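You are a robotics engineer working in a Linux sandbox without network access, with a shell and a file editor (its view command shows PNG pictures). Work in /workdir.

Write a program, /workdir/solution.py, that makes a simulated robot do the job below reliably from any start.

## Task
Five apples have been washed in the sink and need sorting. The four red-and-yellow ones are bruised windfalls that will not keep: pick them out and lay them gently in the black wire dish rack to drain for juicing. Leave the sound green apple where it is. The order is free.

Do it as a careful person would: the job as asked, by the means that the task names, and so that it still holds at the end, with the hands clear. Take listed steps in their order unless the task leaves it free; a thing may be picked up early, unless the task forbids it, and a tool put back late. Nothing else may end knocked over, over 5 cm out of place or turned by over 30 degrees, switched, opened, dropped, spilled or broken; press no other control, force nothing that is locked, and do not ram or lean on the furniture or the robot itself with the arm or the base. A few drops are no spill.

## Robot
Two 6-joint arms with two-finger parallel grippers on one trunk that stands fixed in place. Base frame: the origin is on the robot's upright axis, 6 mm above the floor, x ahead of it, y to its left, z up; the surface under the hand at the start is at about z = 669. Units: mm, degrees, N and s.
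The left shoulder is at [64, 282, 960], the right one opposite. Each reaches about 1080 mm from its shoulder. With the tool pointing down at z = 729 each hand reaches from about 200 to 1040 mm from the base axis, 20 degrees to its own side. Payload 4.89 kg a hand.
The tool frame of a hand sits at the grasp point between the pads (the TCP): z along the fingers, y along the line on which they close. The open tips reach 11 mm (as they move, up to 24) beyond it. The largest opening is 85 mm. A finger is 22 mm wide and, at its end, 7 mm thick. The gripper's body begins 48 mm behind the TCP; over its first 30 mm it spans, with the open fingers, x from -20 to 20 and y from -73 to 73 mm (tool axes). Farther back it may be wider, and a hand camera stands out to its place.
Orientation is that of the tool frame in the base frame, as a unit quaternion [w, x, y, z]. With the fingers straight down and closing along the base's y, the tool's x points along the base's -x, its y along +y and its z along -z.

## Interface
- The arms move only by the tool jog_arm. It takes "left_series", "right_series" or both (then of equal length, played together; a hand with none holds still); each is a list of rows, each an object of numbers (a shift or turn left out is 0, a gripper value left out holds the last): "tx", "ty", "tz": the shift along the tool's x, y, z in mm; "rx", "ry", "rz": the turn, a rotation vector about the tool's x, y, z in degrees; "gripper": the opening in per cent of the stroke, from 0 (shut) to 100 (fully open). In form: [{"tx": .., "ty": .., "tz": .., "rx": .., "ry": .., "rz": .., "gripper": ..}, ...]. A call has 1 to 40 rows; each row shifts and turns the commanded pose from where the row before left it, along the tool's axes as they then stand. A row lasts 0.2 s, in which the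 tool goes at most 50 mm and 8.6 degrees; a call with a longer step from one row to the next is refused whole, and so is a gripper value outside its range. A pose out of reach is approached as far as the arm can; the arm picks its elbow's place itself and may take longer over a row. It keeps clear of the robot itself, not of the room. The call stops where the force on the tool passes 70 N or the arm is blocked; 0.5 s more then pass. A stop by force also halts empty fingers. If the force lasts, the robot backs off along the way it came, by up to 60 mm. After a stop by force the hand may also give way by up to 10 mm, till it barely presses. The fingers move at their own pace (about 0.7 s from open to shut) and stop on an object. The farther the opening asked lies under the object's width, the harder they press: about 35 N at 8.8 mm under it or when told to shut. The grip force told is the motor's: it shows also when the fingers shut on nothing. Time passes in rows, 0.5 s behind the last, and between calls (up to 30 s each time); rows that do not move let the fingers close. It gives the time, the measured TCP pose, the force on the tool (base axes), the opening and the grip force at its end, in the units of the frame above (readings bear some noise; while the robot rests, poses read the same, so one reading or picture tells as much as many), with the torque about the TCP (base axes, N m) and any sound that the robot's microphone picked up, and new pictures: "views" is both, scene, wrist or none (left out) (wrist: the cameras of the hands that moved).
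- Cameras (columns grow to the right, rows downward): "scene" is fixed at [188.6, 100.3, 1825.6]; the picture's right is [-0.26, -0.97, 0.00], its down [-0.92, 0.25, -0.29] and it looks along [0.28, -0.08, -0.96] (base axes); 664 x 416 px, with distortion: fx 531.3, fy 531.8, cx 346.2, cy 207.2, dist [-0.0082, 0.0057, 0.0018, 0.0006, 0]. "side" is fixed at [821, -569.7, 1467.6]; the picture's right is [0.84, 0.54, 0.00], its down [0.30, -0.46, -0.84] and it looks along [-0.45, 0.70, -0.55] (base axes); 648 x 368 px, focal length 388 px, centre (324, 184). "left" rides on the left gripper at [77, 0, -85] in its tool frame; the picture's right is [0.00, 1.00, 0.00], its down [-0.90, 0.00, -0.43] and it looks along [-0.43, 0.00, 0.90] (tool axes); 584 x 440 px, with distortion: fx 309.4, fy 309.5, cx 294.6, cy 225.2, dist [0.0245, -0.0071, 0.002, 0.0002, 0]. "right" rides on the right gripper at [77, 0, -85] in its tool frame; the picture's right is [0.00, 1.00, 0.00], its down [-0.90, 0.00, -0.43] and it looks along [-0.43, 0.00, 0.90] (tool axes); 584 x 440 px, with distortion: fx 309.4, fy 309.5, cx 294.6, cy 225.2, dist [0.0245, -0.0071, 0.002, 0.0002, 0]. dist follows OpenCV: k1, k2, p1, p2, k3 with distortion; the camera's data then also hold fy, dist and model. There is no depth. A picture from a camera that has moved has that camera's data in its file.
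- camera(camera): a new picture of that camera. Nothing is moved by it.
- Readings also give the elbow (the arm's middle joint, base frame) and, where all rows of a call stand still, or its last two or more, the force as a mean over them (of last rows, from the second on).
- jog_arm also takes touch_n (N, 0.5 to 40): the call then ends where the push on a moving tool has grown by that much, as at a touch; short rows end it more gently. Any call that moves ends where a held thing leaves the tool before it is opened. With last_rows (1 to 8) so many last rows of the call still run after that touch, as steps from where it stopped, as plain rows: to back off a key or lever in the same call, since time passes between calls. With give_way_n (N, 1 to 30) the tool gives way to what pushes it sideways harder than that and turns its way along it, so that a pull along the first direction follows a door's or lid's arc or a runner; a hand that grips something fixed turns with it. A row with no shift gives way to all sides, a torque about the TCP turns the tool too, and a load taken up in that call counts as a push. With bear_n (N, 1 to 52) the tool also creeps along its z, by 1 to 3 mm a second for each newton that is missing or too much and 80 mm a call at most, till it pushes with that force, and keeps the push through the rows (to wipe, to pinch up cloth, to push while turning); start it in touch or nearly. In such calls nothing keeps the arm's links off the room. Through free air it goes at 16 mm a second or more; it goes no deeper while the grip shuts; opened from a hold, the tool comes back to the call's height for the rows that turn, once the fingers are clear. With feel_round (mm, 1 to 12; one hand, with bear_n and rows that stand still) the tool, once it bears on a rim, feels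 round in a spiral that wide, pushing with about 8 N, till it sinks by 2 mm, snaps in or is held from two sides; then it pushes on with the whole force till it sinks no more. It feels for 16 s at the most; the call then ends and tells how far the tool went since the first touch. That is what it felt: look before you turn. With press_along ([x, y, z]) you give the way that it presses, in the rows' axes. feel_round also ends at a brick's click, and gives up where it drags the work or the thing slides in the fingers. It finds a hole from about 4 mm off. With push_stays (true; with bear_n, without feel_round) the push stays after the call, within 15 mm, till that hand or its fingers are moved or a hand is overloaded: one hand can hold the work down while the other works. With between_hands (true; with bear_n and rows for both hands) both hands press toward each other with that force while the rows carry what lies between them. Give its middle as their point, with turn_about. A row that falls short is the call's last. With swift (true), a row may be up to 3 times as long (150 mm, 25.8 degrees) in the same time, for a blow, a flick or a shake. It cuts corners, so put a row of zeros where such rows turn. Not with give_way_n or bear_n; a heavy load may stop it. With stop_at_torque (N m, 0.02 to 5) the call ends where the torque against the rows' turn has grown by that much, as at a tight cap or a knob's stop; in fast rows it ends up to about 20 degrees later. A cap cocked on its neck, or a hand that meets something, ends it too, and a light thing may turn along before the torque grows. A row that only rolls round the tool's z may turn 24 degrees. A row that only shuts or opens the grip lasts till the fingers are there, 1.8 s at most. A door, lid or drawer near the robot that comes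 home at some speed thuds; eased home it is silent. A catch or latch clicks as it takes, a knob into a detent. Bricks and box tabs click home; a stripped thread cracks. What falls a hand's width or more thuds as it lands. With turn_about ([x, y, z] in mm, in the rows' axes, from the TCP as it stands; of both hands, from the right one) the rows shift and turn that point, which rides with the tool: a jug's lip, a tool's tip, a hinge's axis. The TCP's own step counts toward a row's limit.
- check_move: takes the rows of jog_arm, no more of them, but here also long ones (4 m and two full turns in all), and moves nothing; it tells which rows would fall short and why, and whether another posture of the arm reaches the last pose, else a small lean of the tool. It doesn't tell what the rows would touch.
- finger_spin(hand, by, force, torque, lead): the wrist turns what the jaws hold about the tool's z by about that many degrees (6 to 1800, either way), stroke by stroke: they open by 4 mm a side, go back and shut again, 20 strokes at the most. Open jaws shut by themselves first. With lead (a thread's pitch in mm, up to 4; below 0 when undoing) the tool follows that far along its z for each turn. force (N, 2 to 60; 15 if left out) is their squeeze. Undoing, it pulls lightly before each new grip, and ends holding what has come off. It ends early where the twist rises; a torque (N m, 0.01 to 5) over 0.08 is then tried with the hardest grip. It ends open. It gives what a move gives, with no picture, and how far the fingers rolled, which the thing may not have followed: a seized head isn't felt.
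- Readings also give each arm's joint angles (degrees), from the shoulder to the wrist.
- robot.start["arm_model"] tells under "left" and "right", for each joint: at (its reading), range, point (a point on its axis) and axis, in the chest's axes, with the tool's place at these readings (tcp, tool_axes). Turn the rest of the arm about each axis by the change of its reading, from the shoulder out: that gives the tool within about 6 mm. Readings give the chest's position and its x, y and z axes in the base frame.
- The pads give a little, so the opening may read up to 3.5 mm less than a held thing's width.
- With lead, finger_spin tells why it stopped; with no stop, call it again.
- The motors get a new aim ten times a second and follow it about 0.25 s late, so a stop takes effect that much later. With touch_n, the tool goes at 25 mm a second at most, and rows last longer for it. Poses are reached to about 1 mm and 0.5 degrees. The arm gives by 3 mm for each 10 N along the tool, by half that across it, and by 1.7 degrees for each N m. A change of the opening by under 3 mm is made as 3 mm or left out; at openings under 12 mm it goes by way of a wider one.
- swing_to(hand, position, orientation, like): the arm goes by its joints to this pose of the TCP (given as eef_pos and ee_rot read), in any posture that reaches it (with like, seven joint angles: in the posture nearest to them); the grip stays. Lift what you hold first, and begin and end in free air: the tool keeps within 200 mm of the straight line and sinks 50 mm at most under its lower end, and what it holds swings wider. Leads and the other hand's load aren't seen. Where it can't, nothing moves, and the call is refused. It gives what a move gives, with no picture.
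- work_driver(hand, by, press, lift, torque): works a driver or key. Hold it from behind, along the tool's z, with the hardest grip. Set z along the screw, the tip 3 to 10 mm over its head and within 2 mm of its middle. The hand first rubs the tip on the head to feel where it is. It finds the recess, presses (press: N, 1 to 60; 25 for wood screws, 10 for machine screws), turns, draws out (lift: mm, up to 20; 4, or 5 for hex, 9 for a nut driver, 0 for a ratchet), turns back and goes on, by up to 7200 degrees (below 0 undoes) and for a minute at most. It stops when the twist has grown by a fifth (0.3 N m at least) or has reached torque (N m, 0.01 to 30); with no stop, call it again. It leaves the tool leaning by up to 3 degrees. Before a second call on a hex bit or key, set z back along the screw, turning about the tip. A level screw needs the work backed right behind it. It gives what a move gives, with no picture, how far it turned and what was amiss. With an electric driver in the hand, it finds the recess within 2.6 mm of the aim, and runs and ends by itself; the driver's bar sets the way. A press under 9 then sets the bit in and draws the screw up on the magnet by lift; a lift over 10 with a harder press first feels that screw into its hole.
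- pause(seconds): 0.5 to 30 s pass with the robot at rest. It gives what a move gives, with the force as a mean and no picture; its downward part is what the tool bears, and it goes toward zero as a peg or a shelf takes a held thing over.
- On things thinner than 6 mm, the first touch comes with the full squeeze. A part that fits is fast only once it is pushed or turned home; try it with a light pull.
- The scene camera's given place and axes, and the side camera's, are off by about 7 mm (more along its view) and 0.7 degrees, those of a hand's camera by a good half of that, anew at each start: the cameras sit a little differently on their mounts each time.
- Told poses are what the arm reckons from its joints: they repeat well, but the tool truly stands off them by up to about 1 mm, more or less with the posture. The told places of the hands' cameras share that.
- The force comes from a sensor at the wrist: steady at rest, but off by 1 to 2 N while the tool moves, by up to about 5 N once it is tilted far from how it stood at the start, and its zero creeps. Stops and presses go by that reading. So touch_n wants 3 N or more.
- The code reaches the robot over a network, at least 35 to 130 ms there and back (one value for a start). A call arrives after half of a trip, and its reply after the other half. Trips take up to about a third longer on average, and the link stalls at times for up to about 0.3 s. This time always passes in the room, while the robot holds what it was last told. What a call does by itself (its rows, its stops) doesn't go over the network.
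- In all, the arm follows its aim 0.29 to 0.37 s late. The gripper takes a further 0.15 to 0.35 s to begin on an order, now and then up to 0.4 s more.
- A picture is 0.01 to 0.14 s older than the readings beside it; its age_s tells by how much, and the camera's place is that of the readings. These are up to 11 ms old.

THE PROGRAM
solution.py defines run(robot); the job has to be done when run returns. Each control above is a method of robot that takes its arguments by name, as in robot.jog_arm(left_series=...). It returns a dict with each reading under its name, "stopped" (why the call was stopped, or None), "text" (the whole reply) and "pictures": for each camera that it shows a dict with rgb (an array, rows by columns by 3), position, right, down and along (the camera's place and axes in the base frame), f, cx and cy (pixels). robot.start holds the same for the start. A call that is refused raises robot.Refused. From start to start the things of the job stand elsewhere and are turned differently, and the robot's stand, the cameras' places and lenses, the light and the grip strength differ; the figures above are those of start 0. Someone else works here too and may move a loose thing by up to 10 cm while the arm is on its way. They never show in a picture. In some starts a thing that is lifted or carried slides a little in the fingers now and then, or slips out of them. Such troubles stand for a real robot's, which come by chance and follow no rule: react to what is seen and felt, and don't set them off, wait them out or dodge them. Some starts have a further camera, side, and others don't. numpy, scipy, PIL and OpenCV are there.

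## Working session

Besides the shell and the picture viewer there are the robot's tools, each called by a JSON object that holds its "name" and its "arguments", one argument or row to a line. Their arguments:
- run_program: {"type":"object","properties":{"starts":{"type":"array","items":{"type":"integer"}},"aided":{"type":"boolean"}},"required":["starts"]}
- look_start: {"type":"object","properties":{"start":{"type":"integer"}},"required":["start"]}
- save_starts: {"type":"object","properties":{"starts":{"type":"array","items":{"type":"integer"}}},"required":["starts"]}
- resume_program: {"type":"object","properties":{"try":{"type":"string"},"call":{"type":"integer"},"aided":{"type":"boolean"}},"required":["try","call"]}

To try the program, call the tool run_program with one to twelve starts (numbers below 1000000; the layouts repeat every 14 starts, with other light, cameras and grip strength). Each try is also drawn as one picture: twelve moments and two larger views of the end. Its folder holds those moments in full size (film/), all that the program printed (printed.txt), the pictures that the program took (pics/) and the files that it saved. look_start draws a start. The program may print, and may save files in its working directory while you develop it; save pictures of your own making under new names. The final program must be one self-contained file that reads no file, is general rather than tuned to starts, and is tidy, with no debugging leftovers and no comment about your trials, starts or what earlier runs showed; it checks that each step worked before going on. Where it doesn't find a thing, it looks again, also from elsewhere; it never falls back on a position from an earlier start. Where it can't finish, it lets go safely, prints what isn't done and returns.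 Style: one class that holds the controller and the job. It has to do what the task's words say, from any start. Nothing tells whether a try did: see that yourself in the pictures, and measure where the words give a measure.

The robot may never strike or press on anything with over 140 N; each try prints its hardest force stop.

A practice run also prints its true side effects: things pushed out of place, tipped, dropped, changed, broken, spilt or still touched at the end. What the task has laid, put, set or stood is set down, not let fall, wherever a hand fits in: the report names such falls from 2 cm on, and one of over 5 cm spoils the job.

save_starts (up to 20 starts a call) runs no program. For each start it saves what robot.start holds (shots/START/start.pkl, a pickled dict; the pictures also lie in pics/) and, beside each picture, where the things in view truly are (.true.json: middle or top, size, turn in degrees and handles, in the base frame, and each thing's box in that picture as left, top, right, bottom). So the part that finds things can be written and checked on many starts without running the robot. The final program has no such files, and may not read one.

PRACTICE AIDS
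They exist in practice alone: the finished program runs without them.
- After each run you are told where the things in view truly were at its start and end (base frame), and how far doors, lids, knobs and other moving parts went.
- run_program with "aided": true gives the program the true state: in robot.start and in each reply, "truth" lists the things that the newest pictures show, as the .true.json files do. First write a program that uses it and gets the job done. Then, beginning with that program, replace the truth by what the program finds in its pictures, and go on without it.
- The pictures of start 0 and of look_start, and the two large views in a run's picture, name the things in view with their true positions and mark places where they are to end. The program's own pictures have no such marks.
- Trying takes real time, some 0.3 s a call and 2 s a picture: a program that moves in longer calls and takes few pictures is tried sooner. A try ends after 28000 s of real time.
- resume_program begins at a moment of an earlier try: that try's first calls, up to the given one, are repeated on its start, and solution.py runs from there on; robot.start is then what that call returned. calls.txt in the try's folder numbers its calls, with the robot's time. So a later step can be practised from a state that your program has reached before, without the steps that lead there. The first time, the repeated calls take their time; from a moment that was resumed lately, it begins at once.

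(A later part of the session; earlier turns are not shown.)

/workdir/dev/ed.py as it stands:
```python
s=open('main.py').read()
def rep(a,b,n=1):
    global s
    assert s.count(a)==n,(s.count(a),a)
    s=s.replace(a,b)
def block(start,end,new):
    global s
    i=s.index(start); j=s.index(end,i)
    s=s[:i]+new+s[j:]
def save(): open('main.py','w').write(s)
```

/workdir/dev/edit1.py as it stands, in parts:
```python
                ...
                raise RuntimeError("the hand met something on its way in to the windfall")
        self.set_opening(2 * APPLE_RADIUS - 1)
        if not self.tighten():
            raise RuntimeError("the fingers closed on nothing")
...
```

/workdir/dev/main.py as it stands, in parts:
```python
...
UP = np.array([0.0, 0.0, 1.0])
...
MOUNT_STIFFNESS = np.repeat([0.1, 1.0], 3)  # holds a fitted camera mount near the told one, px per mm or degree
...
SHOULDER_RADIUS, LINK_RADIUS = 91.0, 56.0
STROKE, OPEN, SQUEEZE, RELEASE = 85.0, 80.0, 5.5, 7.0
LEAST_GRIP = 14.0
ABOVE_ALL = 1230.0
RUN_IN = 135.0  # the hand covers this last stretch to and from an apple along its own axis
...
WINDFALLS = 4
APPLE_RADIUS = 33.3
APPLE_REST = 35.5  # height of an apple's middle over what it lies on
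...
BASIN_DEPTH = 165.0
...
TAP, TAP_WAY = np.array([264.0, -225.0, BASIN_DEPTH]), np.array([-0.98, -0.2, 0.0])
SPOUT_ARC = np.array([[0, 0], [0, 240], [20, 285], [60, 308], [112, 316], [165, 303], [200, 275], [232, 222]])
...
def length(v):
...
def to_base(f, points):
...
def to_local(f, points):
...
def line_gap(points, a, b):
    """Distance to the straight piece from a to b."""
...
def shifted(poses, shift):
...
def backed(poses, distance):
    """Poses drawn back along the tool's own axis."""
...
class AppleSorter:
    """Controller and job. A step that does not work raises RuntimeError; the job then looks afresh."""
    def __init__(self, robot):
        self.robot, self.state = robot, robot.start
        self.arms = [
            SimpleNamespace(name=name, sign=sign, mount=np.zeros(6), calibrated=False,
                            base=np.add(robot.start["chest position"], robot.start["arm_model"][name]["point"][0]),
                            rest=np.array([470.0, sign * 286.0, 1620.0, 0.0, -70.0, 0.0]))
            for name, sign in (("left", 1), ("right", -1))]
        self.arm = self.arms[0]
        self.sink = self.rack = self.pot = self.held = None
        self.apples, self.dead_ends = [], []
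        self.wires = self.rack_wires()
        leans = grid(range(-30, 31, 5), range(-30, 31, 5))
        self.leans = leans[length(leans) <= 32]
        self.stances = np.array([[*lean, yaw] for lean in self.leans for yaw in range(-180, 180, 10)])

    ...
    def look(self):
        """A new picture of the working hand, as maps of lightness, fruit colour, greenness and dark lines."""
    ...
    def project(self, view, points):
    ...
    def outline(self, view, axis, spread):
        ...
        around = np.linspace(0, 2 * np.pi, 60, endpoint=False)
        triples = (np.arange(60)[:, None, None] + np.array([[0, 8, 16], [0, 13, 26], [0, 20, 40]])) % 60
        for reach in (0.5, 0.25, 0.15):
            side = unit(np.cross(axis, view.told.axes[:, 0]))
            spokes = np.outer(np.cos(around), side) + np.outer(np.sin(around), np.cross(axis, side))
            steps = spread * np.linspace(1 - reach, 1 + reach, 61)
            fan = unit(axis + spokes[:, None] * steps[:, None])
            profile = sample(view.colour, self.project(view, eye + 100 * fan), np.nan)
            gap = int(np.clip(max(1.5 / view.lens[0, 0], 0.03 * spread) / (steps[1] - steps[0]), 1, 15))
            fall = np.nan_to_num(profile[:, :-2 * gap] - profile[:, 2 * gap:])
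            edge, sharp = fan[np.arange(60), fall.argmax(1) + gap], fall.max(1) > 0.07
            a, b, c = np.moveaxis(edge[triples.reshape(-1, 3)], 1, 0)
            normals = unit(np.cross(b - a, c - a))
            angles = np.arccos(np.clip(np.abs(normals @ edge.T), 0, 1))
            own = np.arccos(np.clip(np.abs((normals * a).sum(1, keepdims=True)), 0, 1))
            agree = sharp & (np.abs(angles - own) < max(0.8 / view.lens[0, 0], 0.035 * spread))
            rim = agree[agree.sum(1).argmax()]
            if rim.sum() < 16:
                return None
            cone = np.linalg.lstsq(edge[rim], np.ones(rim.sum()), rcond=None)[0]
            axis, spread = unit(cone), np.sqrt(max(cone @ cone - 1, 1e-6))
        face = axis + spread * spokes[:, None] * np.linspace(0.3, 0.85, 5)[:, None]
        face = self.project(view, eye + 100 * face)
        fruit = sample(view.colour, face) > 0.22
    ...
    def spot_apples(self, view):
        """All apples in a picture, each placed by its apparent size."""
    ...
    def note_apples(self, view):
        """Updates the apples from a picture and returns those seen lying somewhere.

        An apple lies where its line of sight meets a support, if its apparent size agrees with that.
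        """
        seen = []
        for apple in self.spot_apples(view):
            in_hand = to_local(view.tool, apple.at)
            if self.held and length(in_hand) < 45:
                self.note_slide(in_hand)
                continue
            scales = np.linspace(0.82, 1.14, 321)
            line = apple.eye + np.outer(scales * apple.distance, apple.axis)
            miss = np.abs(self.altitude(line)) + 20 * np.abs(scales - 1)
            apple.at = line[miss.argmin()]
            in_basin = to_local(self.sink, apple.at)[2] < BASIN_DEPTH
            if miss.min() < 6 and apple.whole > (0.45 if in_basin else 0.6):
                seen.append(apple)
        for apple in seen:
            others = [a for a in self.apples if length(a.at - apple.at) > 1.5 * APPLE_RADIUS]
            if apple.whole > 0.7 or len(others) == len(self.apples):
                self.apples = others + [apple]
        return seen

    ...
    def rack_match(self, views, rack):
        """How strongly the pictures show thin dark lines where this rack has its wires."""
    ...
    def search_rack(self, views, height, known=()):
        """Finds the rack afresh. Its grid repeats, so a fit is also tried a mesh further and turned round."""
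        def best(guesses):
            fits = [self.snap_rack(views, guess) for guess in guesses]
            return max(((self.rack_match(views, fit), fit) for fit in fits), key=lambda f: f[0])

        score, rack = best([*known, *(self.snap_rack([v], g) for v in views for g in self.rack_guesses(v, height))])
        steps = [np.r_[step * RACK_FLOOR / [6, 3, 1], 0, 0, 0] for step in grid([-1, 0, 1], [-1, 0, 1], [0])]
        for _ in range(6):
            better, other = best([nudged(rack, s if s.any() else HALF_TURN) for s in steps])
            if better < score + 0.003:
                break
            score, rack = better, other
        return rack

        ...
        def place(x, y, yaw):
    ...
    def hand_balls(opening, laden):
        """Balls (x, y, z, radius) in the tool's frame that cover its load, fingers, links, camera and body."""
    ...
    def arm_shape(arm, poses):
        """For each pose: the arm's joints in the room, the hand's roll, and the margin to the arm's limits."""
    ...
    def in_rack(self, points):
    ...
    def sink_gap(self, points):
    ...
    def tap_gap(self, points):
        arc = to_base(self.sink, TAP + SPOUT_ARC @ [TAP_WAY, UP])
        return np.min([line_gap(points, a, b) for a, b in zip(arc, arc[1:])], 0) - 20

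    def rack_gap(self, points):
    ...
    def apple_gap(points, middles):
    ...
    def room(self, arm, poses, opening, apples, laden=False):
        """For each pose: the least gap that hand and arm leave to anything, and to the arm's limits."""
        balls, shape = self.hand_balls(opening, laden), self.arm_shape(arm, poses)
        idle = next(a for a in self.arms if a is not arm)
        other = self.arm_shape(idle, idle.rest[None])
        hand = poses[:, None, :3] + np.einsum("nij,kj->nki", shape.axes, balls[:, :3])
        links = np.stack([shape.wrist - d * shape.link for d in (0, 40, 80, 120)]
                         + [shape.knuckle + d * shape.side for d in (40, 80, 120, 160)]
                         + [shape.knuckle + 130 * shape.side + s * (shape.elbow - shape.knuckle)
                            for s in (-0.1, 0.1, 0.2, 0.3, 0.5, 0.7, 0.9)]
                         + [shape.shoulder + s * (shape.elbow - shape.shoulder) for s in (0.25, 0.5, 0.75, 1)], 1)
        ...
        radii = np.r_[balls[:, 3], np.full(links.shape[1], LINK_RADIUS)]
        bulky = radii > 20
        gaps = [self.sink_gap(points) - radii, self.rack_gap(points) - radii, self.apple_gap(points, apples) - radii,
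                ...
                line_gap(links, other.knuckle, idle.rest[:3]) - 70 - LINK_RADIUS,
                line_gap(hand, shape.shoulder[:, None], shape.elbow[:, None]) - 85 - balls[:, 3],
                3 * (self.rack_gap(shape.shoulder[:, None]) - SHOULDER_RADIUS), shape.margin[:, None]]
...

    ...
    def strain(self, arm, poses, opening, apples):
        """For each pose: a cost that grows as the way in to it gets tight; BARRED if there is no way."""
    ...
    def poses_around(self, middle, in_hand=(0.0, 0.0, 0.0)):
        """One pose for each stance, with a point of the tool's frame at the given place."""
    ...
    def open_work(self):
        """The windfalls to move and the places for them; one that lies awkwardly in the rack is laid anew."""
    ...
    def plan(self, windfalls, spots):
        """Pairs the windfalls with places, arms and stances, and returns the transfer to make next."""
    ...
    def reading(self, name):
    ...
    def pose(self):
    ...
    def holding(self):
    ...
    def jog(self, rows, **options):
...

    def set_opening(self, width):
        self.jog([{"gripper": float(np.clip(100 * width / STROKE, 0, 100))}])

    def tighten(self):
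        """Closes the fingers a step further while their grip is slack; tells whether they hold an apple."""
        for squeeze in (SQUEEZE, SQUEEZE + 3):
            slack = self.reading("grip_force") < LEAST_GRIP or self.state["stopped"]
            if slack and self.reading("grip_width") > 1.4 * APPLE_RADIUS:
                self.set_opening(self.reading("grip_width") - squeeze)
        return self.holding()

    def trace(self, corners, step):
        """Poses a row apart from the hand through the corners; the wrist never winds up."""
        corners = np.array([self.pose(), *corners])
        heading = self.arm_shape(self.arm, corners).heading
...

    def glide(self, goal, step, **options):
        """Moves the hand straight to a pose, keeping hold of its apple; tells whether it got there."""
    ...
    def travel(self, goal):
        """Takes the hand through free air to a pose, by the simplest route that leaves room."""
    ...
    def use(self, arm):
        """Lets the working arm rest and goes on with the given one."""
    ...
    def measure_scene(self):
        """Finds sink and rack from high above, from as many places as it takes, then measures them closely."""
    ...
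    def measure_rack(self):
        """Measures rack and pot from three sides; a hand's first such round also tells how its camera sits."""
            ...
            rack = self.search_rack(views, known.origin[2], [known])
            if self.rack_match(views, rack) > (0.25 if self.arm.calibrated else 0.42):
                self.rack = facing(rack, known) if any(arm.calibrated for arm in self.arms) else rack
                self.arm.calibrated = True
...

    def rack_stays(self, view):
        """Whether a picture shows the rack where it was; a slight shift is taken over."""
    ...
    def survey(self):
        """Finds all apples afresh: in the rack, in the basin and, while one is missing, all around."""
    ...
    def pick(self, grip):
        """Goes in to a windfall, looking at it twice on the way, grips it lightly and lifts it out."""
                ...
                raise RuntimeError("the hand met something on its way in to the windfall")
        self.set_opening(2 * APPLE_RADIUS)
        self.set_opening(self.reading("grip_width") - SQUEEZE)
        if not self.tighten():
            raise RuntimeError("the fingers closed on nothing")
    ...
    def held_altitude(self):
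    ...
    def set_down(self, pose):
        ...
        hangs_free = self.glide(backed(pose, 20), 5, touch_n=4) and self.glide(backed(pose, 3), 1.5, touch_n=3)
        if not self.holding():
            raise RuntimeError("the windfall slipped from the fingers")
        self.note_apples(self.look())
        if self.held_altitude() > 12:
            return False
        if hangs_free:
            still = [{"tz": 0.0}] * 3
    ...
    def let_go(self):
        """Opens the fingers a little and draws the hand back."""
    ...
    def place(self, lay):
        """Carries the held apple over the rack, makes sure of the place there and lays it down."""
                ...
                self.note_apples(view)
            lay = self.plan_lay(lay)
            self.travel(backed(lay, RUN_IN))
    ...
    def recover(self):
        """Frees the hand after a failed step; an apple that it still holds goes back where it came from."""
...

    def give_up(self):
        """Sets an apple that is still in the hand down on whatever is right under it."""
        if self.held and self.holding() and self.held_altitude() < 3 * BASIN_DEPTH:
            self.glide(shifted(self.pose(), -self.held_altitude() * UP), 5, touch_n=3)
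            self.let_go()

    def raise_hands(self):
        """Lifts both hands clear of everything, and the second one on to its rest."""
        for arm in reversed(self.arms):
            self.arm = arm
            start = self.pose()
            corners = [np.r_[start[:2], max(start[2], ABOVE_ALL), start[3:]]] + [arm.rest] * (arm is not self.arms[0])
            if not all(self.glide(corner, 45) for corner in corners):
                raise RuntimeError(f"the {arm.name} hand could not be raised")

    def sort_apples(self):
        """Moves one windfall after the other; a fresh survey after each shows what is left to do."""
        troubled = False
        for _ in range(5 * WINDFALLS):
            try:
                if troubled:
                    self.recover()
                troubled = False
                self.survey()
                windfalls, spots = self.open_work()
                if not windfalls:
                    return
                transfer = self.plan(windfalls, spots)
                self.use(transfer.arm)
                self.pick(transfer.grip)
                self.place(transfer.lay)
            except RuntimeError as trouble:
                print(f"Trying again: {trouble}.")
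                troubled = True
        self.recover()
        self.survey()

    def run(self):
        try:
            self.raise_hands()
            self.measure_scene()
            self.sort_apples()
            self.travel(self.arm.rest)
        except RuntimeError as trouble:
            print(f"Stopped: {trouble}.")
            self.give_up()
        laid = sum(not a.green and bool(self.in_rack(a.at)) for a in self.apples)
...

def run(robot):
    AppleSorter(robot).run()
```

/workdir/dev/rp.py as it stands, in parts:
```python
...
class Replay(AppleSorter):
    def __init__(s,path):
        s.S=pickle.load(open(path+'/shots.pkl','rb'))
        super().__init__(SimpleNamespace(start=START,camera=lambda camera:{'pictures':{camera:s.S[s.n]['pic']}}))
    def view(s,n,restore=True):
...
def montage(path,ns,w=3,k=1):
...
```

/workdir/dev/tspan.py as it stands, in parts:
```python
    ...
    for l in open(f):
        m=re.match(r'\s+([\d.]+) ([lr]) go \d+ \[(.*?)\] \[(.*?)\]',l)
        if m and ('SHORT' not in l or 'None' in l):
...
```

```bash
cd /workdir/dev; tail -42 ../runs/010_start4/log.txt | tr -s ' ' | cut -c1-150; cat > ttap.py <<'E'
from rp import *
A=Replay('../runs/010_start4')
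last=None
for n,s in enumerate(A.S):
    for t in s['truth']:
        if 'spout' in t['name']:
            print(n,{k:v for k,v in t.items() if k not in('name','box')} if last is None else [t.get(k) for k in('centre','turned_to','at','value')]); last=t
N=len(A.S); montage('../runs/010_start4',[N-8,N-7,N-4,N-3,N-2,N-1],3,0.8)
E
OMP_NUM_THREADS=1 python3 ttap.py | tail -8 | cut -c1-400
```

```text
 478.6 r go 5 [484.9 191.2 918.6 -5. -20. 120. ] [ 2.8 -11.5 29.8] [0.2, -0.6, -0.7] 67.6 18.9 !!SHORT stopped in row 19 (right hand): the force on th
 pic 58 w[533. 143. 898.][-1.2 -2.7 -1.4]/0.88/1.00
 held [0. 0. 0.] [-0.4 -1.4 2.5] alt 49.5 [ 1.7 -5.3 -1.1]
 jog {'gripper': 73.1} [487.9, 179.7, 948.2] [-0.06, -0.51, -1.23] 68.0 13.3 
 jog {'gripper': 70.0} [487.9, 179.8, 948.9] [-0.21, -0.7, -1.22] 67.6 19.6 
 484.7 r go 5 [491.9 164.7 990.6 -5.2 -19.6 120.4] [-0.2 0.5 -0.7] [0.2, -0.3, -1.2] 67.6 19.2 
 486.2 r go 20 [ 495.3 152.2 1025.6 -5.2 -19.6 120.4] [-0.2 -0.9 0.4] [0.3, -0.2, -1.0] 67.6 18.9 
 487.5 r go 30 [ 496. 152.3 1026.3 -5. -20. 120. ] [0.4 0.7 0. ] [0.4, -1.0, -1.0] 67.6 18.8 
 stays 59 True [419.9 171.8 859. -29.5 5. ] [ 0.1 -0.8 0.2 -0.5] 0.38
 pic 59 w[533. 143. 898.][-1.5 -3.5 -1.9]/1.00/1.01
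 held [0. 0. 0.] [-0.4 -1.4 2.5] alt 129.1 [ 2.4 -5. -0.2]
 LAY [ 6. -64. 35.5] [392.1 110.7 888.9 -5. -15. 30. ] [7.1]
 494.0 r go 30 [ 356.1 103.3 1025. -5. -15. 30. ] [ 0.1 -0.4 -0.3] [0.4, -1.1, -1.2] 67.6 18.7 
 495.3 r go 30 [ 356.1 103.3 1018.7 -5. -15. 30. ] [-0.1 0.3 0.2] [-0.1, -1.0, -0.9] 67.6 19.3 
 501.2 r go 5 [386.8 109.6 908.1 -5. -15. 30. ] [-0.2 -0. -0.3] [-0.1, -1.5, -0.5] 67.6 18.5 
 504.7 r go 1.5 [391.3 110.5 891.7 -5. -15. 30. ] [-0.6 -0. -0.2] [0.0, -1.3, -1.1] 67.6 18.8 
 pic 60 
 held [0. 0. 0.] [-0.4 -1.4 2.5] alt 2.7 [-4.3 -1.5 0. ]
 jog {'tz': 0.0} [390.7, 110.5, 891.6] [-0.03, -1.36, -1.09] 67.6 18.6 
 jog {'tz': 1.0} [391.0, 110.5, 891.0] [-0.04, -1.37, -1.08] 67.6 19.0 
 jog {'tz': 1.0} [391.0, 110.5, 890.6] [0.05, -1.6, 1.54] 67.6 19.0 
 jog {'gripper': 87.8} [391.8, 111.2, 889.6] [-0.12, -1.42, 1.1] 74.5 0.0 
 513.4 r go 5 [379.6 108.7 932.9 -5.2 -15.2 30.2] [ 0.1 -0.5 0.4] [0.7, -1.5, 0.1] 74.9 0.1 
 515.5 r go 20 [ 355.5 103.9 1018.6 -5.2 -15.2 30.2] [ 0. -0.4 -0.3] [0.3, -0.9, -0.5] 74.5 0.1 
 517.1 r go 45 [ 355.5 103.5 1025. -5.2 -15.2 30.2] [-0.2 -0.1 0.4] [0.5, -1.1, -0.1] 74.9 0.1 
 520.0 r go 45 [ 497.1 148. 1137.2 0. 15. -10. ] [-0.1 -0.4 -0. ] [-0.4, -0.3, -0.5] 74.5 0.0 
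 stays 61 True [420.2 171.9 858.7 -29.5 4.8] [ 0.4 -0.6 -0.2 -0.5] 0.61
 pic 61 G[ 482. -121. 715.][ 28.5 -175.6 -176.2]/1.00/1.02 w[397. 111. 889.][ 1.8 0.4 -0.5]/0.97/1.02 w[453. 53. 887.][-0.3 -2.2 -4.4]/0.90/1.04 w[533
 523.6 r go 45 [ 557. -156.9 1047.9 0. 15. -40. ] [-0.4 -0.2 1.5] [0.1, 0.0, 0.7] 74.5 0.1 
 pic 62 G[ 482. -120. 715.][ 1.5 -1.3 -0.2]/0.97/0.99
 526.8 r go 45 [ 572.1 -190.6 1025.7 20. 15. 0. ] [ 0.8 0.1 -0.4] [-0.1, -0.2, 0.1] 74.5 0.2 
 pic 63 G[ 482. -121. 715.][ 1.1 -1.5 -0.4]/1.00/1.00 w[452. 58. 887.][-0.8 2.6 -4.1]/0.73/1.05 w[534. 144. 897.][-0.2 -3.2 -2.2]/0.65/0.99
 530.5 r go 45 [ 509. -113.7 1051.3 0. 5. -50. ] [-0.6 -0.6 0.2] [-0.2, -0.7, 0.1] 74.5 0.1 
 pic 64 G[ 482. -120. 715.][ 1.3 -1.3 -0.1]/0.98/1.00
 534.6 r go 45 [ 404. 176.2 1216.3 0. 5. 50. ] [-0.5 -0.1 1.4] [0.4, -0.6, -0.4] 74.5 0.0 
 pic 65 G[ 482. -120. 716.][ 28.6 -175.5 -176. ]/0.95/1.01 w[454. 53. 887.][ 0.5 -2.4 -4.2]/0.93/1.03 w[395. 110. 889.][ 0.2 -0.6 -0.5]/0.92/1.02 w[53
 537.7 r go 45 [ 659. 55.4 1202.9 10. -5. 20. ] [1.6 1. 0.2] [-0.3, -0.2, 0.3] 74.5 0.0 
 pic 66 w[533. 145. 897.][-1. -2. -2.2]/0.88/1.01
 540.7 r go 45 [ 462.4 -58.9 1024.7 10. -4.8 20. ] [ 0.5 -1. 0.2] [0.0, -0.7, 0.7] 74.5 0.1 
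 543.8 r go 45 [ 475.6 -488.4 1051.3 0. 5. -30. ] [ 1.7 -0.2 1.1] [-0.4, 0.2, 0.0] 74.5 0.2 
 pic 67 
 547.9 r go 45 [ 470. -286. 1620. 0. -70. 0.] [2.2 0. 0.1] [1.9, -2.8, -0.4] 74.5 0.1 
54 [[677.0, -364.0, 1095.0], None, None, None]
55 [[677.0, -364.0, 1095.0], None, None, None]
56 [[677.0, -364.0, 1095.0], None, None, None]
62 [[677.0, -364.0, 1095.0], None, None, None]
63 [[677.0, -364.0, 1095.0], None, None, None]
64 [[677.0, -364.0, 1095.0], None, None, None]
66 [[677.0, -364.0, 1095.0], None, None, None]
67 [[677.0, -364.0, 1095.0], None, None, None]
```

View /workdir/dev/m.png

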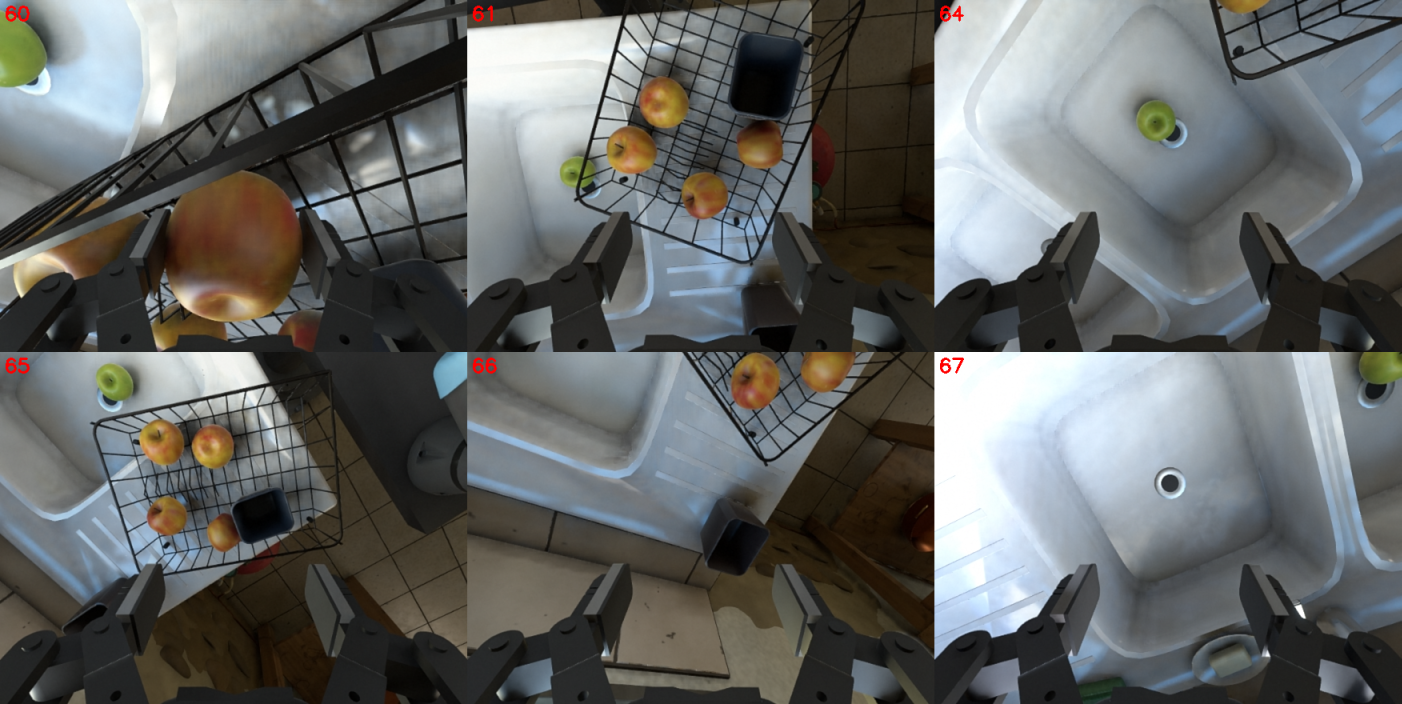

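```bash
cd /workdir/dev; OMP_NUM_THREADS=1 python3 ttap.py | cut -c1-250 | awk '{k=$2$3$4; if(k!=p)print; p=k; l=$0}' | head; OMP_NUM_THREADS=1 python3 ttap.py | cut -d' ' -f1,3 | tr '\n' ' '; echo; cat > tmiss.py <<'E'
from rp import *
A=Replay('../runs/010_start4')
for n in range(30,68):
    v=A.view(n); T=np.array([475,233,901.])
    px=A.project(v,T)
    if not(30<px[0]<550 and 30<px[1]<300): continue
    c=[a for a in A.spot_apples(v) if length(np.cross(T-a.eye,a.axis))<30]
    print(n,px,A.S[n]['held'],[(round(a.whole,2),round(length(T-a.eye)/a.distance,2),length(np.cross(T-a.eye,a.axis)).round(1)) for a in c])
E
OMP_NUM_THREADS=1 python3 tmiss.py | sed 's/np.float64//g'
```

```text
1 {'centre': [678.0, -378.0, 1095.0], 'handles': [[649.0, -382.0, 1160.0]], 'moves': 'turns', 'axis': [0.0, 0.0, 1.0], 'pivot': [761.0, -368.0, 925.0], 'now': 0.0, 'shut_open': [-50.0, 30.0]}
5 [[678.0, -378.0, 1095.0], None, None, None]
54 [[677.0, -364.0, 1095.0], None, None, None]
1 [678.0, 5 -378.0, 7 -378.0, 8 -378.0, 10 -378.0, 11 -378.0, 12 -378.0, 13 -378.0, 15 -378.0, 16 -378.0, 17 -378.0, 25 -378.0, 29 -378.0, 33 -378.0, 40 -378.0, 41 -378.0, 42 -378.0, 44 -378.0, 45 -378.0, 48 -378.0, 49 -378.0, 50 -378.0, 52 -378.0, 53 -378.0, 54 -364.0, 55 -364.0, 56 -364.0, 62 -364.0, 63 -364.0, 64 -364.0, 66 -364.0, 67 -364.0, 
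32 [230.6 202.6] False [((0.62), (0.97), (2.4))]
39 [292.9 239.5] False [((0.58), (1.02), (0.6))]
43 [281.8 228.1] False [((0.62), (0.93), (3.7))]
47 [338.3 224.5] False [((0.57), (0.97), (2.4))]
51 [282.3 226.6] False [((0.58), (0.96), (1.9))]
57 [282.5 221.4] True [((0.52), (1.05), (1.9))]
58 [275.4 279. ] True [((0.77), (1.58), (15.4))]
59 [282.8 220.6] True [((0.48), (1.07), (1.8))]
61 [366. 181.] False [((0.57), (0.96), (2.4))]
65 [281.6 225.7] False [((0.6), (0.94), (2.1))]
```

```bash
cd /workdir/dev; grep -B2 -A6 "pic 53" ../runs/010_start4/log.txt | tr -s ' ' | cut -c1-130; cat > ttap2.py <<'E'
from rp import *
import re
A=Replay('../runs/010_start4'); v=A.view(53)
L=open('../runs/010_start4/log.txt').read(); L=L[L.index('pic 53'):L.index('pic 54')]
C=[np.array(m.split(),float) for m in re.findall(r'go \d+ \[(.*?)\]',L)]
way=A.trace(C,20); sh=A.arm_shape(A.arm,way)
print('tap',to_base(A.sink,TAP+SPOUT_ARC@[TAP_WAY,UP]).T)
b=A.hand_balls(80,False); hand=way[:,None,:3]+np.einsum("nij,kj->nki",sh.axes,b[:,:3]); g=A.tap_gap(hand)-b[:,3]
for w,r,gg in list(zip(way,A.room(A.arm,way,80,[]),g))[::2]: print(w,r.round(),gg.min().round(),b[gg.argmin()])
ims=[]
for s in (4,):
    st=pickle.load(open(f'../shots/{s}/start.pkl','rb'))
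    for cam in ('scene','side'):
        p=st['pictures'][cam]; im=np.ascontiguousarray(p['rgb'],np.uint8)
        q=(to_base(A.sink,TAP+SPOUT_ARC@[TAP_WAY,UP])-p['position'])@np.array([p['right'],p['down'],p['along']]).T
        px=q[:,:2]/q[:,2:]*p['f']+[p['cx'],p['cy']]
        cv2.polylines(im,[px.astype(np.int32)],False,(255,0,0),1); ims.append(cv2.resize(im,(760,470)))
cv2.imwrite('m.png',np.hstack(ims)[:,:,::-1])
E
OMP_NUM_THREADS=1 python3 ttap2.py | tr -s ' '
```

```text
 427.6 r go 45 [ 462.4 -58.9 1024.8 10. -4.6 20.2] [ 0. 0.3 -0.8] [0.0, 0.2, 0.4] 71.8 0.0 
 430.6 r go 45 [ 475.6 -488.4 1051.3 0. 5. -30. ] [-1.2 -0.5 -0. ] [0.1, 0.0, 0.5] 71.8 0.1 
 pic 53 
PLAN 1 right 10.3 [ 545.4 -222.5 715.3 -5. -20. -90. ] [42. 57. 35.5] [ -5. -20. 120.]
 jog {'gripper': 94.1} [474.4, -488.8, 1051.4] [0.1, 0.0, 0.25] 80.2 0.0 
 435.4 r go 45 [ 474.4 -488.8 1104.8 -0.1 4.9 -30.2] [-0.1 0.2 0.2] [-0.6, -0.2, -0.4] 80.2 0.1 
 438.7 r go 45 [ 556.9 -176.4 1104.8 -5. -20. -90. ] [0.2 0.2 0.7] [-0.2, -0.5, -0.4] 80.2 0.1 
 441.0 r go 45 [ 556.9 -176.4 841.6 -5. -20. -90. ] [-1. -1.7 0.3] [0.0, -0.2, -0.4] 80.2 0.1 
 pic 54 w[ 547. -220. 715.][-0.3 3. -0.3]/0.93/1.01 G[ 483. -119. 715.][ 1.6 -0.2 -0.3]/0.62/1.00
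tap [[ 762. 762. 742.1 702.4 650.7 598.1 563.3 531.6]
 [-369.5 -369.5 -371.8 -376.6 -382.8 -389.1 -393.3 -397.1]
 [ 844.8 1084.8 1129.8 1152.8 1160.8 1147.8 1119.8 1066.8]]
[ 474.4 -488.9 1051.3 -0.1 4.9 -30.2] 59.0 23.0 [ -9. 61. -41.3 10. ]
[ 474.4 -488.8 1087. -0.1 4.9 -30.2] 73.0 35.0 [ -9. 61. -41.3 10. ]
[ 479.3 -470.4 1104.8 -0.4 3.4 -33.7] 66.0 25.0 [-5.5 46. 7.7 6.5]
[ 489. -433.7 1104.8 -1. 0.5 -40.8] 43.0 -3.0 [-5.5 46. 7.7 6.5]
[ 498.7 -396.9 1104.8 -1.5 -2.4 -47.8] 33.0 1.0 [-5.5 46. 7.7 6.5]
[ 508.4 -360.2 1104.8 -2.1 -5.4 -54.8] 42.0 28.0 [-12. 45. -32.3 8. ]
[ 518.1 -323.4 1104.8 -2.7 -8.3 -61.9] 65.0 50.0 [ -5.5 -46. 7.7 6.5]
[ 527.8 -286.7 1104.8 -3.3 -11.2 -68.9] 94.0 75.0 [-48. 8. -91. 13.]
[ 537.5 -249.9 1104.8 -3.8 -14.1 -75.9] 126.0 105.0 [-48. 8. -91. 13.]
[ 547.2 -213.2 1104.8 -4.4 -17.1 -83. ] 130.0 139.0 [-48. 8. -91. 13.]
[ 556.9 -176.4 1104.8 -5. -20. -90. ] 107.0 175.0 [-48. 8. -91. 13.]
[ 556.9 -176.4 1067.2 -5. -20. -90. ] 107.0 168.0 [-48. 8. -91. 13.]
[ 556.9 -176.4 1029.6 -5. -20. -90. ] 104.0 168.0 [-48. 8. -91. 13.]
[ 556.9 -176.4 992. -5. -20. -90. ] 80.0 171.0 [-48. -8. -91. 13.]
[ 556.9 -176.4 954.4 -5. -20. -90. ] 61.0 175.0 [-48. -8. -91. 13.]
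[ 556.9 -176.4 916.8 -5. -20. -90. ] 49.0 181.0 [-48. -8. -91. 13.]
[ 556.9 -176.4 879.2 -5. -20. -90. ] 43.0 192.0 [-48. -8. -91. 13.]
[ 556.9 -176.4 841.6 -5. -20. -90. ] 42.0 206.0 [ -48. -8. -116. 13.]
```

View /workdir/dev/m.png

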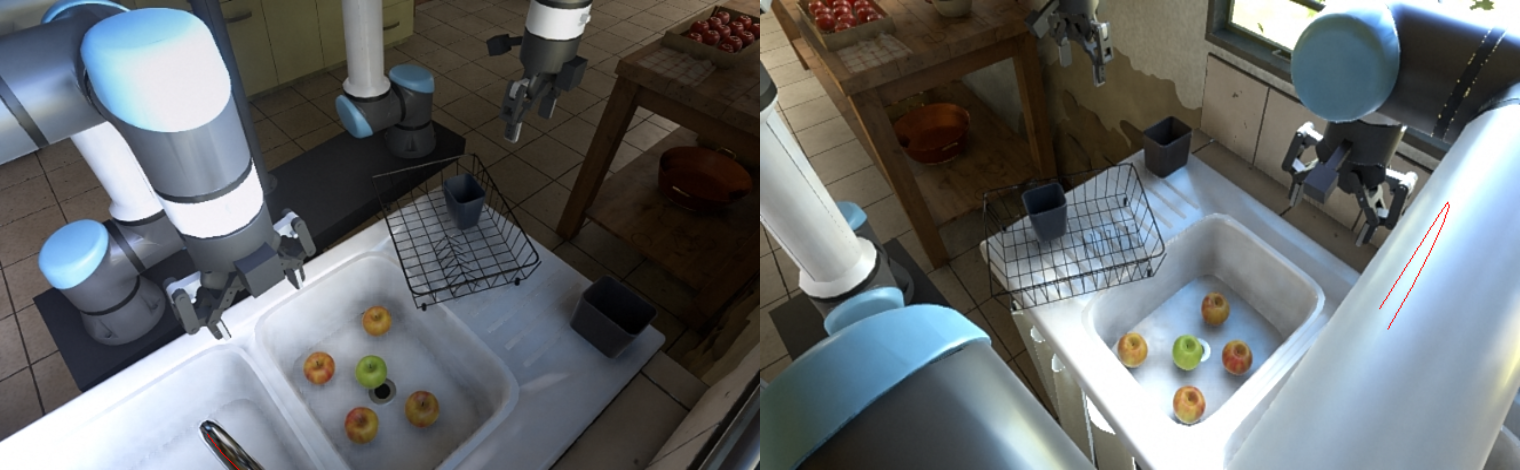

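```bash
cd /workdir/dev; python3 - <<'E'
from ed import *
block("        bulky = radii > 20","                line_gap(hand, shape.shoulder",'''        things = [self.sink_gap(points), self.rack_gap(points), self.apple_gap(points, apples), self.tap_gap(points),
                  line_gap(points, other.shoulder, other.elbow) - 90]
        gaps = [np.min(things, 0) - radii, line_gap(links, other.knuckle, idle.rest[:3]) - 70 - LINK_RADIUS,
''')
rep("zip(arc, arc[1:])], 0) - 20","zip(arc, arc[1:])], 0) - 27")
save()
E
cat > ttol.py <<'E'
import sys,rp,main,inspect,textwrap
from rp import *
tol=sys.argv[1]
src=textwrap.dedent(inspect.getsource(AppleSorter.outline)).replace('0.035 * spread',tol+' * spread'); ns={}; exec(src,main.__dict__,ns); AppleSorter.outline=ns['outline']
E=[];F=[];miss=0;H=[]
for run in ['010_start4','010_start1','010_start5','010_start13','007_start3','007_start10']:
    A=Replay('../runs/'+run); first=None
    for n in range(6,len(A.S)):
        if not np.any(A.S[n]['mount']): continue
        v=A.view(n); A.apples=[]; A.held=SimpleNamespace(first_seen=None) if A.S[n]['held'] else None
        T=np.array([t['centre'] for t in v.truth if 'apple' in t['name']]).reshape(-1,3)
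        for a in A.note_apples(v):
            e=length((T-a.at)[:,:2]).min() if len(T) else 99
            if e>15: F.append((run[9:],n,a.at.round(),round(a.whole,2),bool(a.green)))
            else: E.append((e,a.whole))
        if not A.held: first=None
        elif A.held.first_seen is not None:
            if first is None: first=A.held.first_seen
            else: H.append(length((A.held.first_seen-first)[::2]))
E=np.array(E)
print(tol,'n',len(E),[(lo,int(m.sum()),np.percentile(E[m,0],[50,90,100])) for lo,hi in((.45,.7),(.7,.85),(.85,1.1)) for m in [(E[:,1]>lo)&(E[:,1]<=hi)]],'held',np.percentile(H,[50,75,90,100]),'unmatched',len(F),[f for f in F if not f[4]][:8])
E
export OMP_NUM_THREADS=1; (python3 ttol.py 0.035; python3 ttol.py 0.065) > o1.txt & (python3 ttol.py 0.05; python3 ttol.py 0.08) > o2.txt; wait; cat o1.txt o2.txt | sort | sed 's/np.float64//g; s/array//g' | tr -s ' '
```

```text
0.035 n 606 [(0.45, 81, ([2. , 4.7, 8.3])), (0.7, 109, ([2.3, 4.1, 6.6])), (0.85, 416, ([1.6, 3.4, 7.4]))] held [1.1 2.1 3. 5.1] unmatched 55 []
0.05 n 615 [(0.45, 66, ([1.5, 4.3, 8.3])), (0.7, 68, ([1.8, 3.7, 6.6])), (0.85, 481, ([1.7, 3.6, 7.4]))] held [1.2 1.9 3.1 9.4] unmatched 55 []
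0.065 n 616 [(0.45, 56, ([1.5, 5.3, 7.9])), (0.7, 56, ([2.3, 3.6, 6.6])), (0.85, 504, ([1.7, 3.5, 7.4]))] held [1.1 2.4 4.1 9.5] unmatched 55 []
0.08 n 617 [(0.45, 54, ([1.4, 4.7, 7.9])), (0.7, 45, ([2. , 6. , 6.6])), (0.85, 518, ([1.7, 3.6, 7.4]))] held [ 1.4 2. 4.5 18. ] unmatched 55 []
```

```bash
cd /workdir/dev; python3 - <<'E'
from ed import *
rep("0.035 * spread","0.05 * spread")
rep('''            in_basin = to_local(self.sink, apple.at)[2] < BASIN_DEPTH
            if miss.min() < 6 and apple.whole > (0.45 if in_basin else 0.6):''','''            likely = to_local(self.sink, apple.at)[2] < BASIN_DEPTH or self.in_rack(apple.at)
            if miss.min() < 6 and apple.whole > (0.48 if likely else 0.6):''')
save()
E
export OMP_NUM_THREADS=1; python3 tmiss.py | sed 's/np.float64//g'; python3 ttol.py 0.05 | sed 's/np.float64//g; s/array//g' | tr -s ' ' &
cat > tmap.py <<'E'
import pickle,time,sys
from main import *
rob=SimpleNamespace(start=pickle.load(open('../shots/7/start.pkl','rb')))
for s in map(int,sys.argv[1:]):
    D=pickle.load(open(f'scene{s}.pkl','rb'))
    A=AppleSorter(rob);A.__dict__.update(D);A.apples=[]
    for y in (98,90,75,0,-75,-90,-98):
        print(s,f'{y:4}',' '.join(f"{min(A.strain(arm,A.poses_around(to_base(A.sink,[x,y,APPLE_REST])),OPEN,[]).min() for arm in A.arms):6.0f}" for x in (-142,-132,-115,0,115,132,142)))
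E
python3 tmap.py 18 24; wait
```

```text
32 [230.6 202.6] False [((0.75), (0.98), (0.8))]
39 [292.9 239.5] False [((0.72), (1.01), (0.2))]
43 [281.8 228.1] False [((0.62), (0.93), (5.3))]
47 [338.3 224.5] False [((0.7), (0.96), (2.4))]
51 [282.3 226.6] False [((0.7), (0.93), (3.9))]
57 [282.5 221.4] True [((0.52), (1.07), (1.0))]
58 [275.4 279. ] True [((0.9), (1.57), (15.6))]
59 [282.8 220.6] True [((0.52), (1.05), (1.6))]
61 [366. 181.] False [((0.67), (0.96), (1.7))]
65 [281.6 225.7] False [((0.75), (0.93), (2.6))]
0.05 n 621 [(0.45, 72, ([1.5, 4.2, 8.3])), (0.7, 68, ([1.8, 3.7, 6.6])), (0.85, 481, ([1.7, 3.6, 7.4]))] held [1.2 1.9 3.1 9.4] unmatched 55 []
18   98   1000   1000      5      4      6   1000   1000
18   90   1000     17      4      3      3     16   1000
18   75      6      4      3      2      2      4      7
18    0      3      2      1      1      1      2      2
18  -75      7      4      2      2      3      3      6
18  -90   1000     15      3      2      4     15   1000
18  -98   1000   1000      4      2      6   1000   1000
24   98   1000   1000      4      2      5   1000   1000
24   90   1000     16      3      2      3     15   1000
24   75      6      4      2      1      2      4      6
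24    0      2      2      1      1      1      2      2
24  -75      6      4      2      1      2      3      6
24  -90   1000     15      3      2      4     15   1000
24  -98   1000   1000      4      2      5   1000   1000
```

```bash
cd /workdir/dev; python3 - <<'E'
from ed import *
rep('''        self.apples, self.dead_ends = [], []
''','''        self.apples, self.dead_ends = [], []
        self.opening = STROKE
''')
block("    def set_opening","    def trace",'''    def set_opening(self, width):
        self.opening = float(np.clip(width, 0, STROKE))
        self.jog([{"gripper": 100 * self.opening / STROKE}])

    def tighten(self):
        """Closes the fingers a step further while their grip is slack; tells whether they hold an apple."""
        for squeeze in (SQUEEZE, SQUEEZE, SQUEEZE + 3):
            width, force = self.reading("grip_width"), self.reading("grip_force")
            slack = force < LEAST_GRIP or width - self.opening < SQUEEZE - 2 or self.state["stopped"]
            if slack and width > 1.4 * APPLE_RADIUS:
                self.set_opening(width - squeeze)
        return self.holding()

''')
rep('''        self.set_opening(2 * APPLE_RADIUS)
        self.set_opening(self.reading("grip_width") - SQUEEZE)
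''','''        self.set_opening(2 * APPLE_RADIUS - 1)
''')
rep('''            if self.rack_match(views, rack) > (0.25 if self.arm.calibrated else 0.42):
''','''            plausible = length(MOUNT_STIFFNESS * self.arm.mount) < 3.5
            if plausible and self.rack_match(views, rack) > (0.25 if self.arm.calibrated else 0.4):
''')
block("        for _ in range(6):\n            self.travel(backed(lay","            lay = self.plan_lay",'''        for was_blocked in [False] + 4 * [True]:
            self.travel(backed(lay, RUN_IN))
            views = [self.look()]
            if was_blocked or not self.rack_stays(views[0]):
                self.apples = [a for a in self.apples if not self.in_rack(a.at)]
                views = self.measure_rack()
            for view in views:
                self.note_apples(view)
''')
block("    def give_up","def run(robot)",'''    def raise_hands(self):
        """Lifts both hands clear of everything, and the second one on to its rest."""
        for arm in reversed(self.arms):
            self.arm = arm
            start = self.pose()
            corners = [np.r_[start[:2], max(start[2], ABOVE_ALL), start[3:]]]
            if arm is not self.arms[0]:
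                corners.append(arm.rest)
            if not all(self.glide(corner, 45) for corner in corners):
                raise RuntimeError(f"the {arm.name} hand could not be raised")

    def sort_apples(self):
        """Moves one windfall after the other; a fresh survey after each shows what is left to do."""
        self.raise_hands()
        self.measure_scene()
        setbacks = 0
        for _ in range(5 * WINDFALLS):
            try:
                if setbacks:
                    self.recover()
                self.survey()
                windfalls, spots = self.open_work()
                if not windfalls or setbacks > 6:
                    return
                transfer = self.plan(windfalls, spots)
                self.use(transfer.arm)
                self.pick(transfer.grip)
                self.place(transfer.lay)
                setbacks = 0
            except RuntimeError as trouble:
                print(f"Trying again: {trouble}.")
                setbacks += 1

    def retire(self):
        """Takes the hand away; an apple that it still holds is first set down on what is right under it."""
        if self.held and self.holding() and self.held_altitude() < 3 * BASIN_DEPTH:
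            self.glide(shifted(self.pose(), -self.held_altitude() * UP), 5, touch_n=3)
        if self.held:
            self.let_go()
        if self.pot:
            self.travel(self.arm.rest)

    def run(self):
        for part in (self.sort_apples, self.retire):
            try:
                part()
            except RuntimeError as trouble:
                print(f"Stopped: {trouble}.")
        laid = sum(not a.green and bool(self.in_rack(a.at)) for a in self.apples)
        if laid >= WINDFALLS:
            print("Done: the four windfalls lie in the dish rack.")
        else:
            print(f"Not done: {WINDFALLS - laid} of the {WINDFALLS} windfalls were not seen in the dish rack.")


''')
rep('''        if self.held and self.holding() and self.held_altitude() < 3 * BASIN_DEPTH:
            self.glide(shifted(self.pose(), -self.held_altitude() * UP), 5, touch_n=3)
        if self.held:
            self.let_go()
''','''        if not self.holding():
            self.held = None
        if self.held and self.held_altitude() < 3 * BASIN_DEPTH:
            self.glide(shifted(self.pose(), -self.held_altitude() * UP), 5, touch_n=3)
            self.let_go()
''')
save()
E
awk 'length>120{print FILENAME": "FNR}' main.py; cat main.py log.py > ../solution.py; python3 -c "import ast;ast.parse(open('../solution.py').read())"; rm -rf ../runs/00[56]_*/shots.pkl ../runs/00[56]_*/pics
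```

```text
(no output)
```

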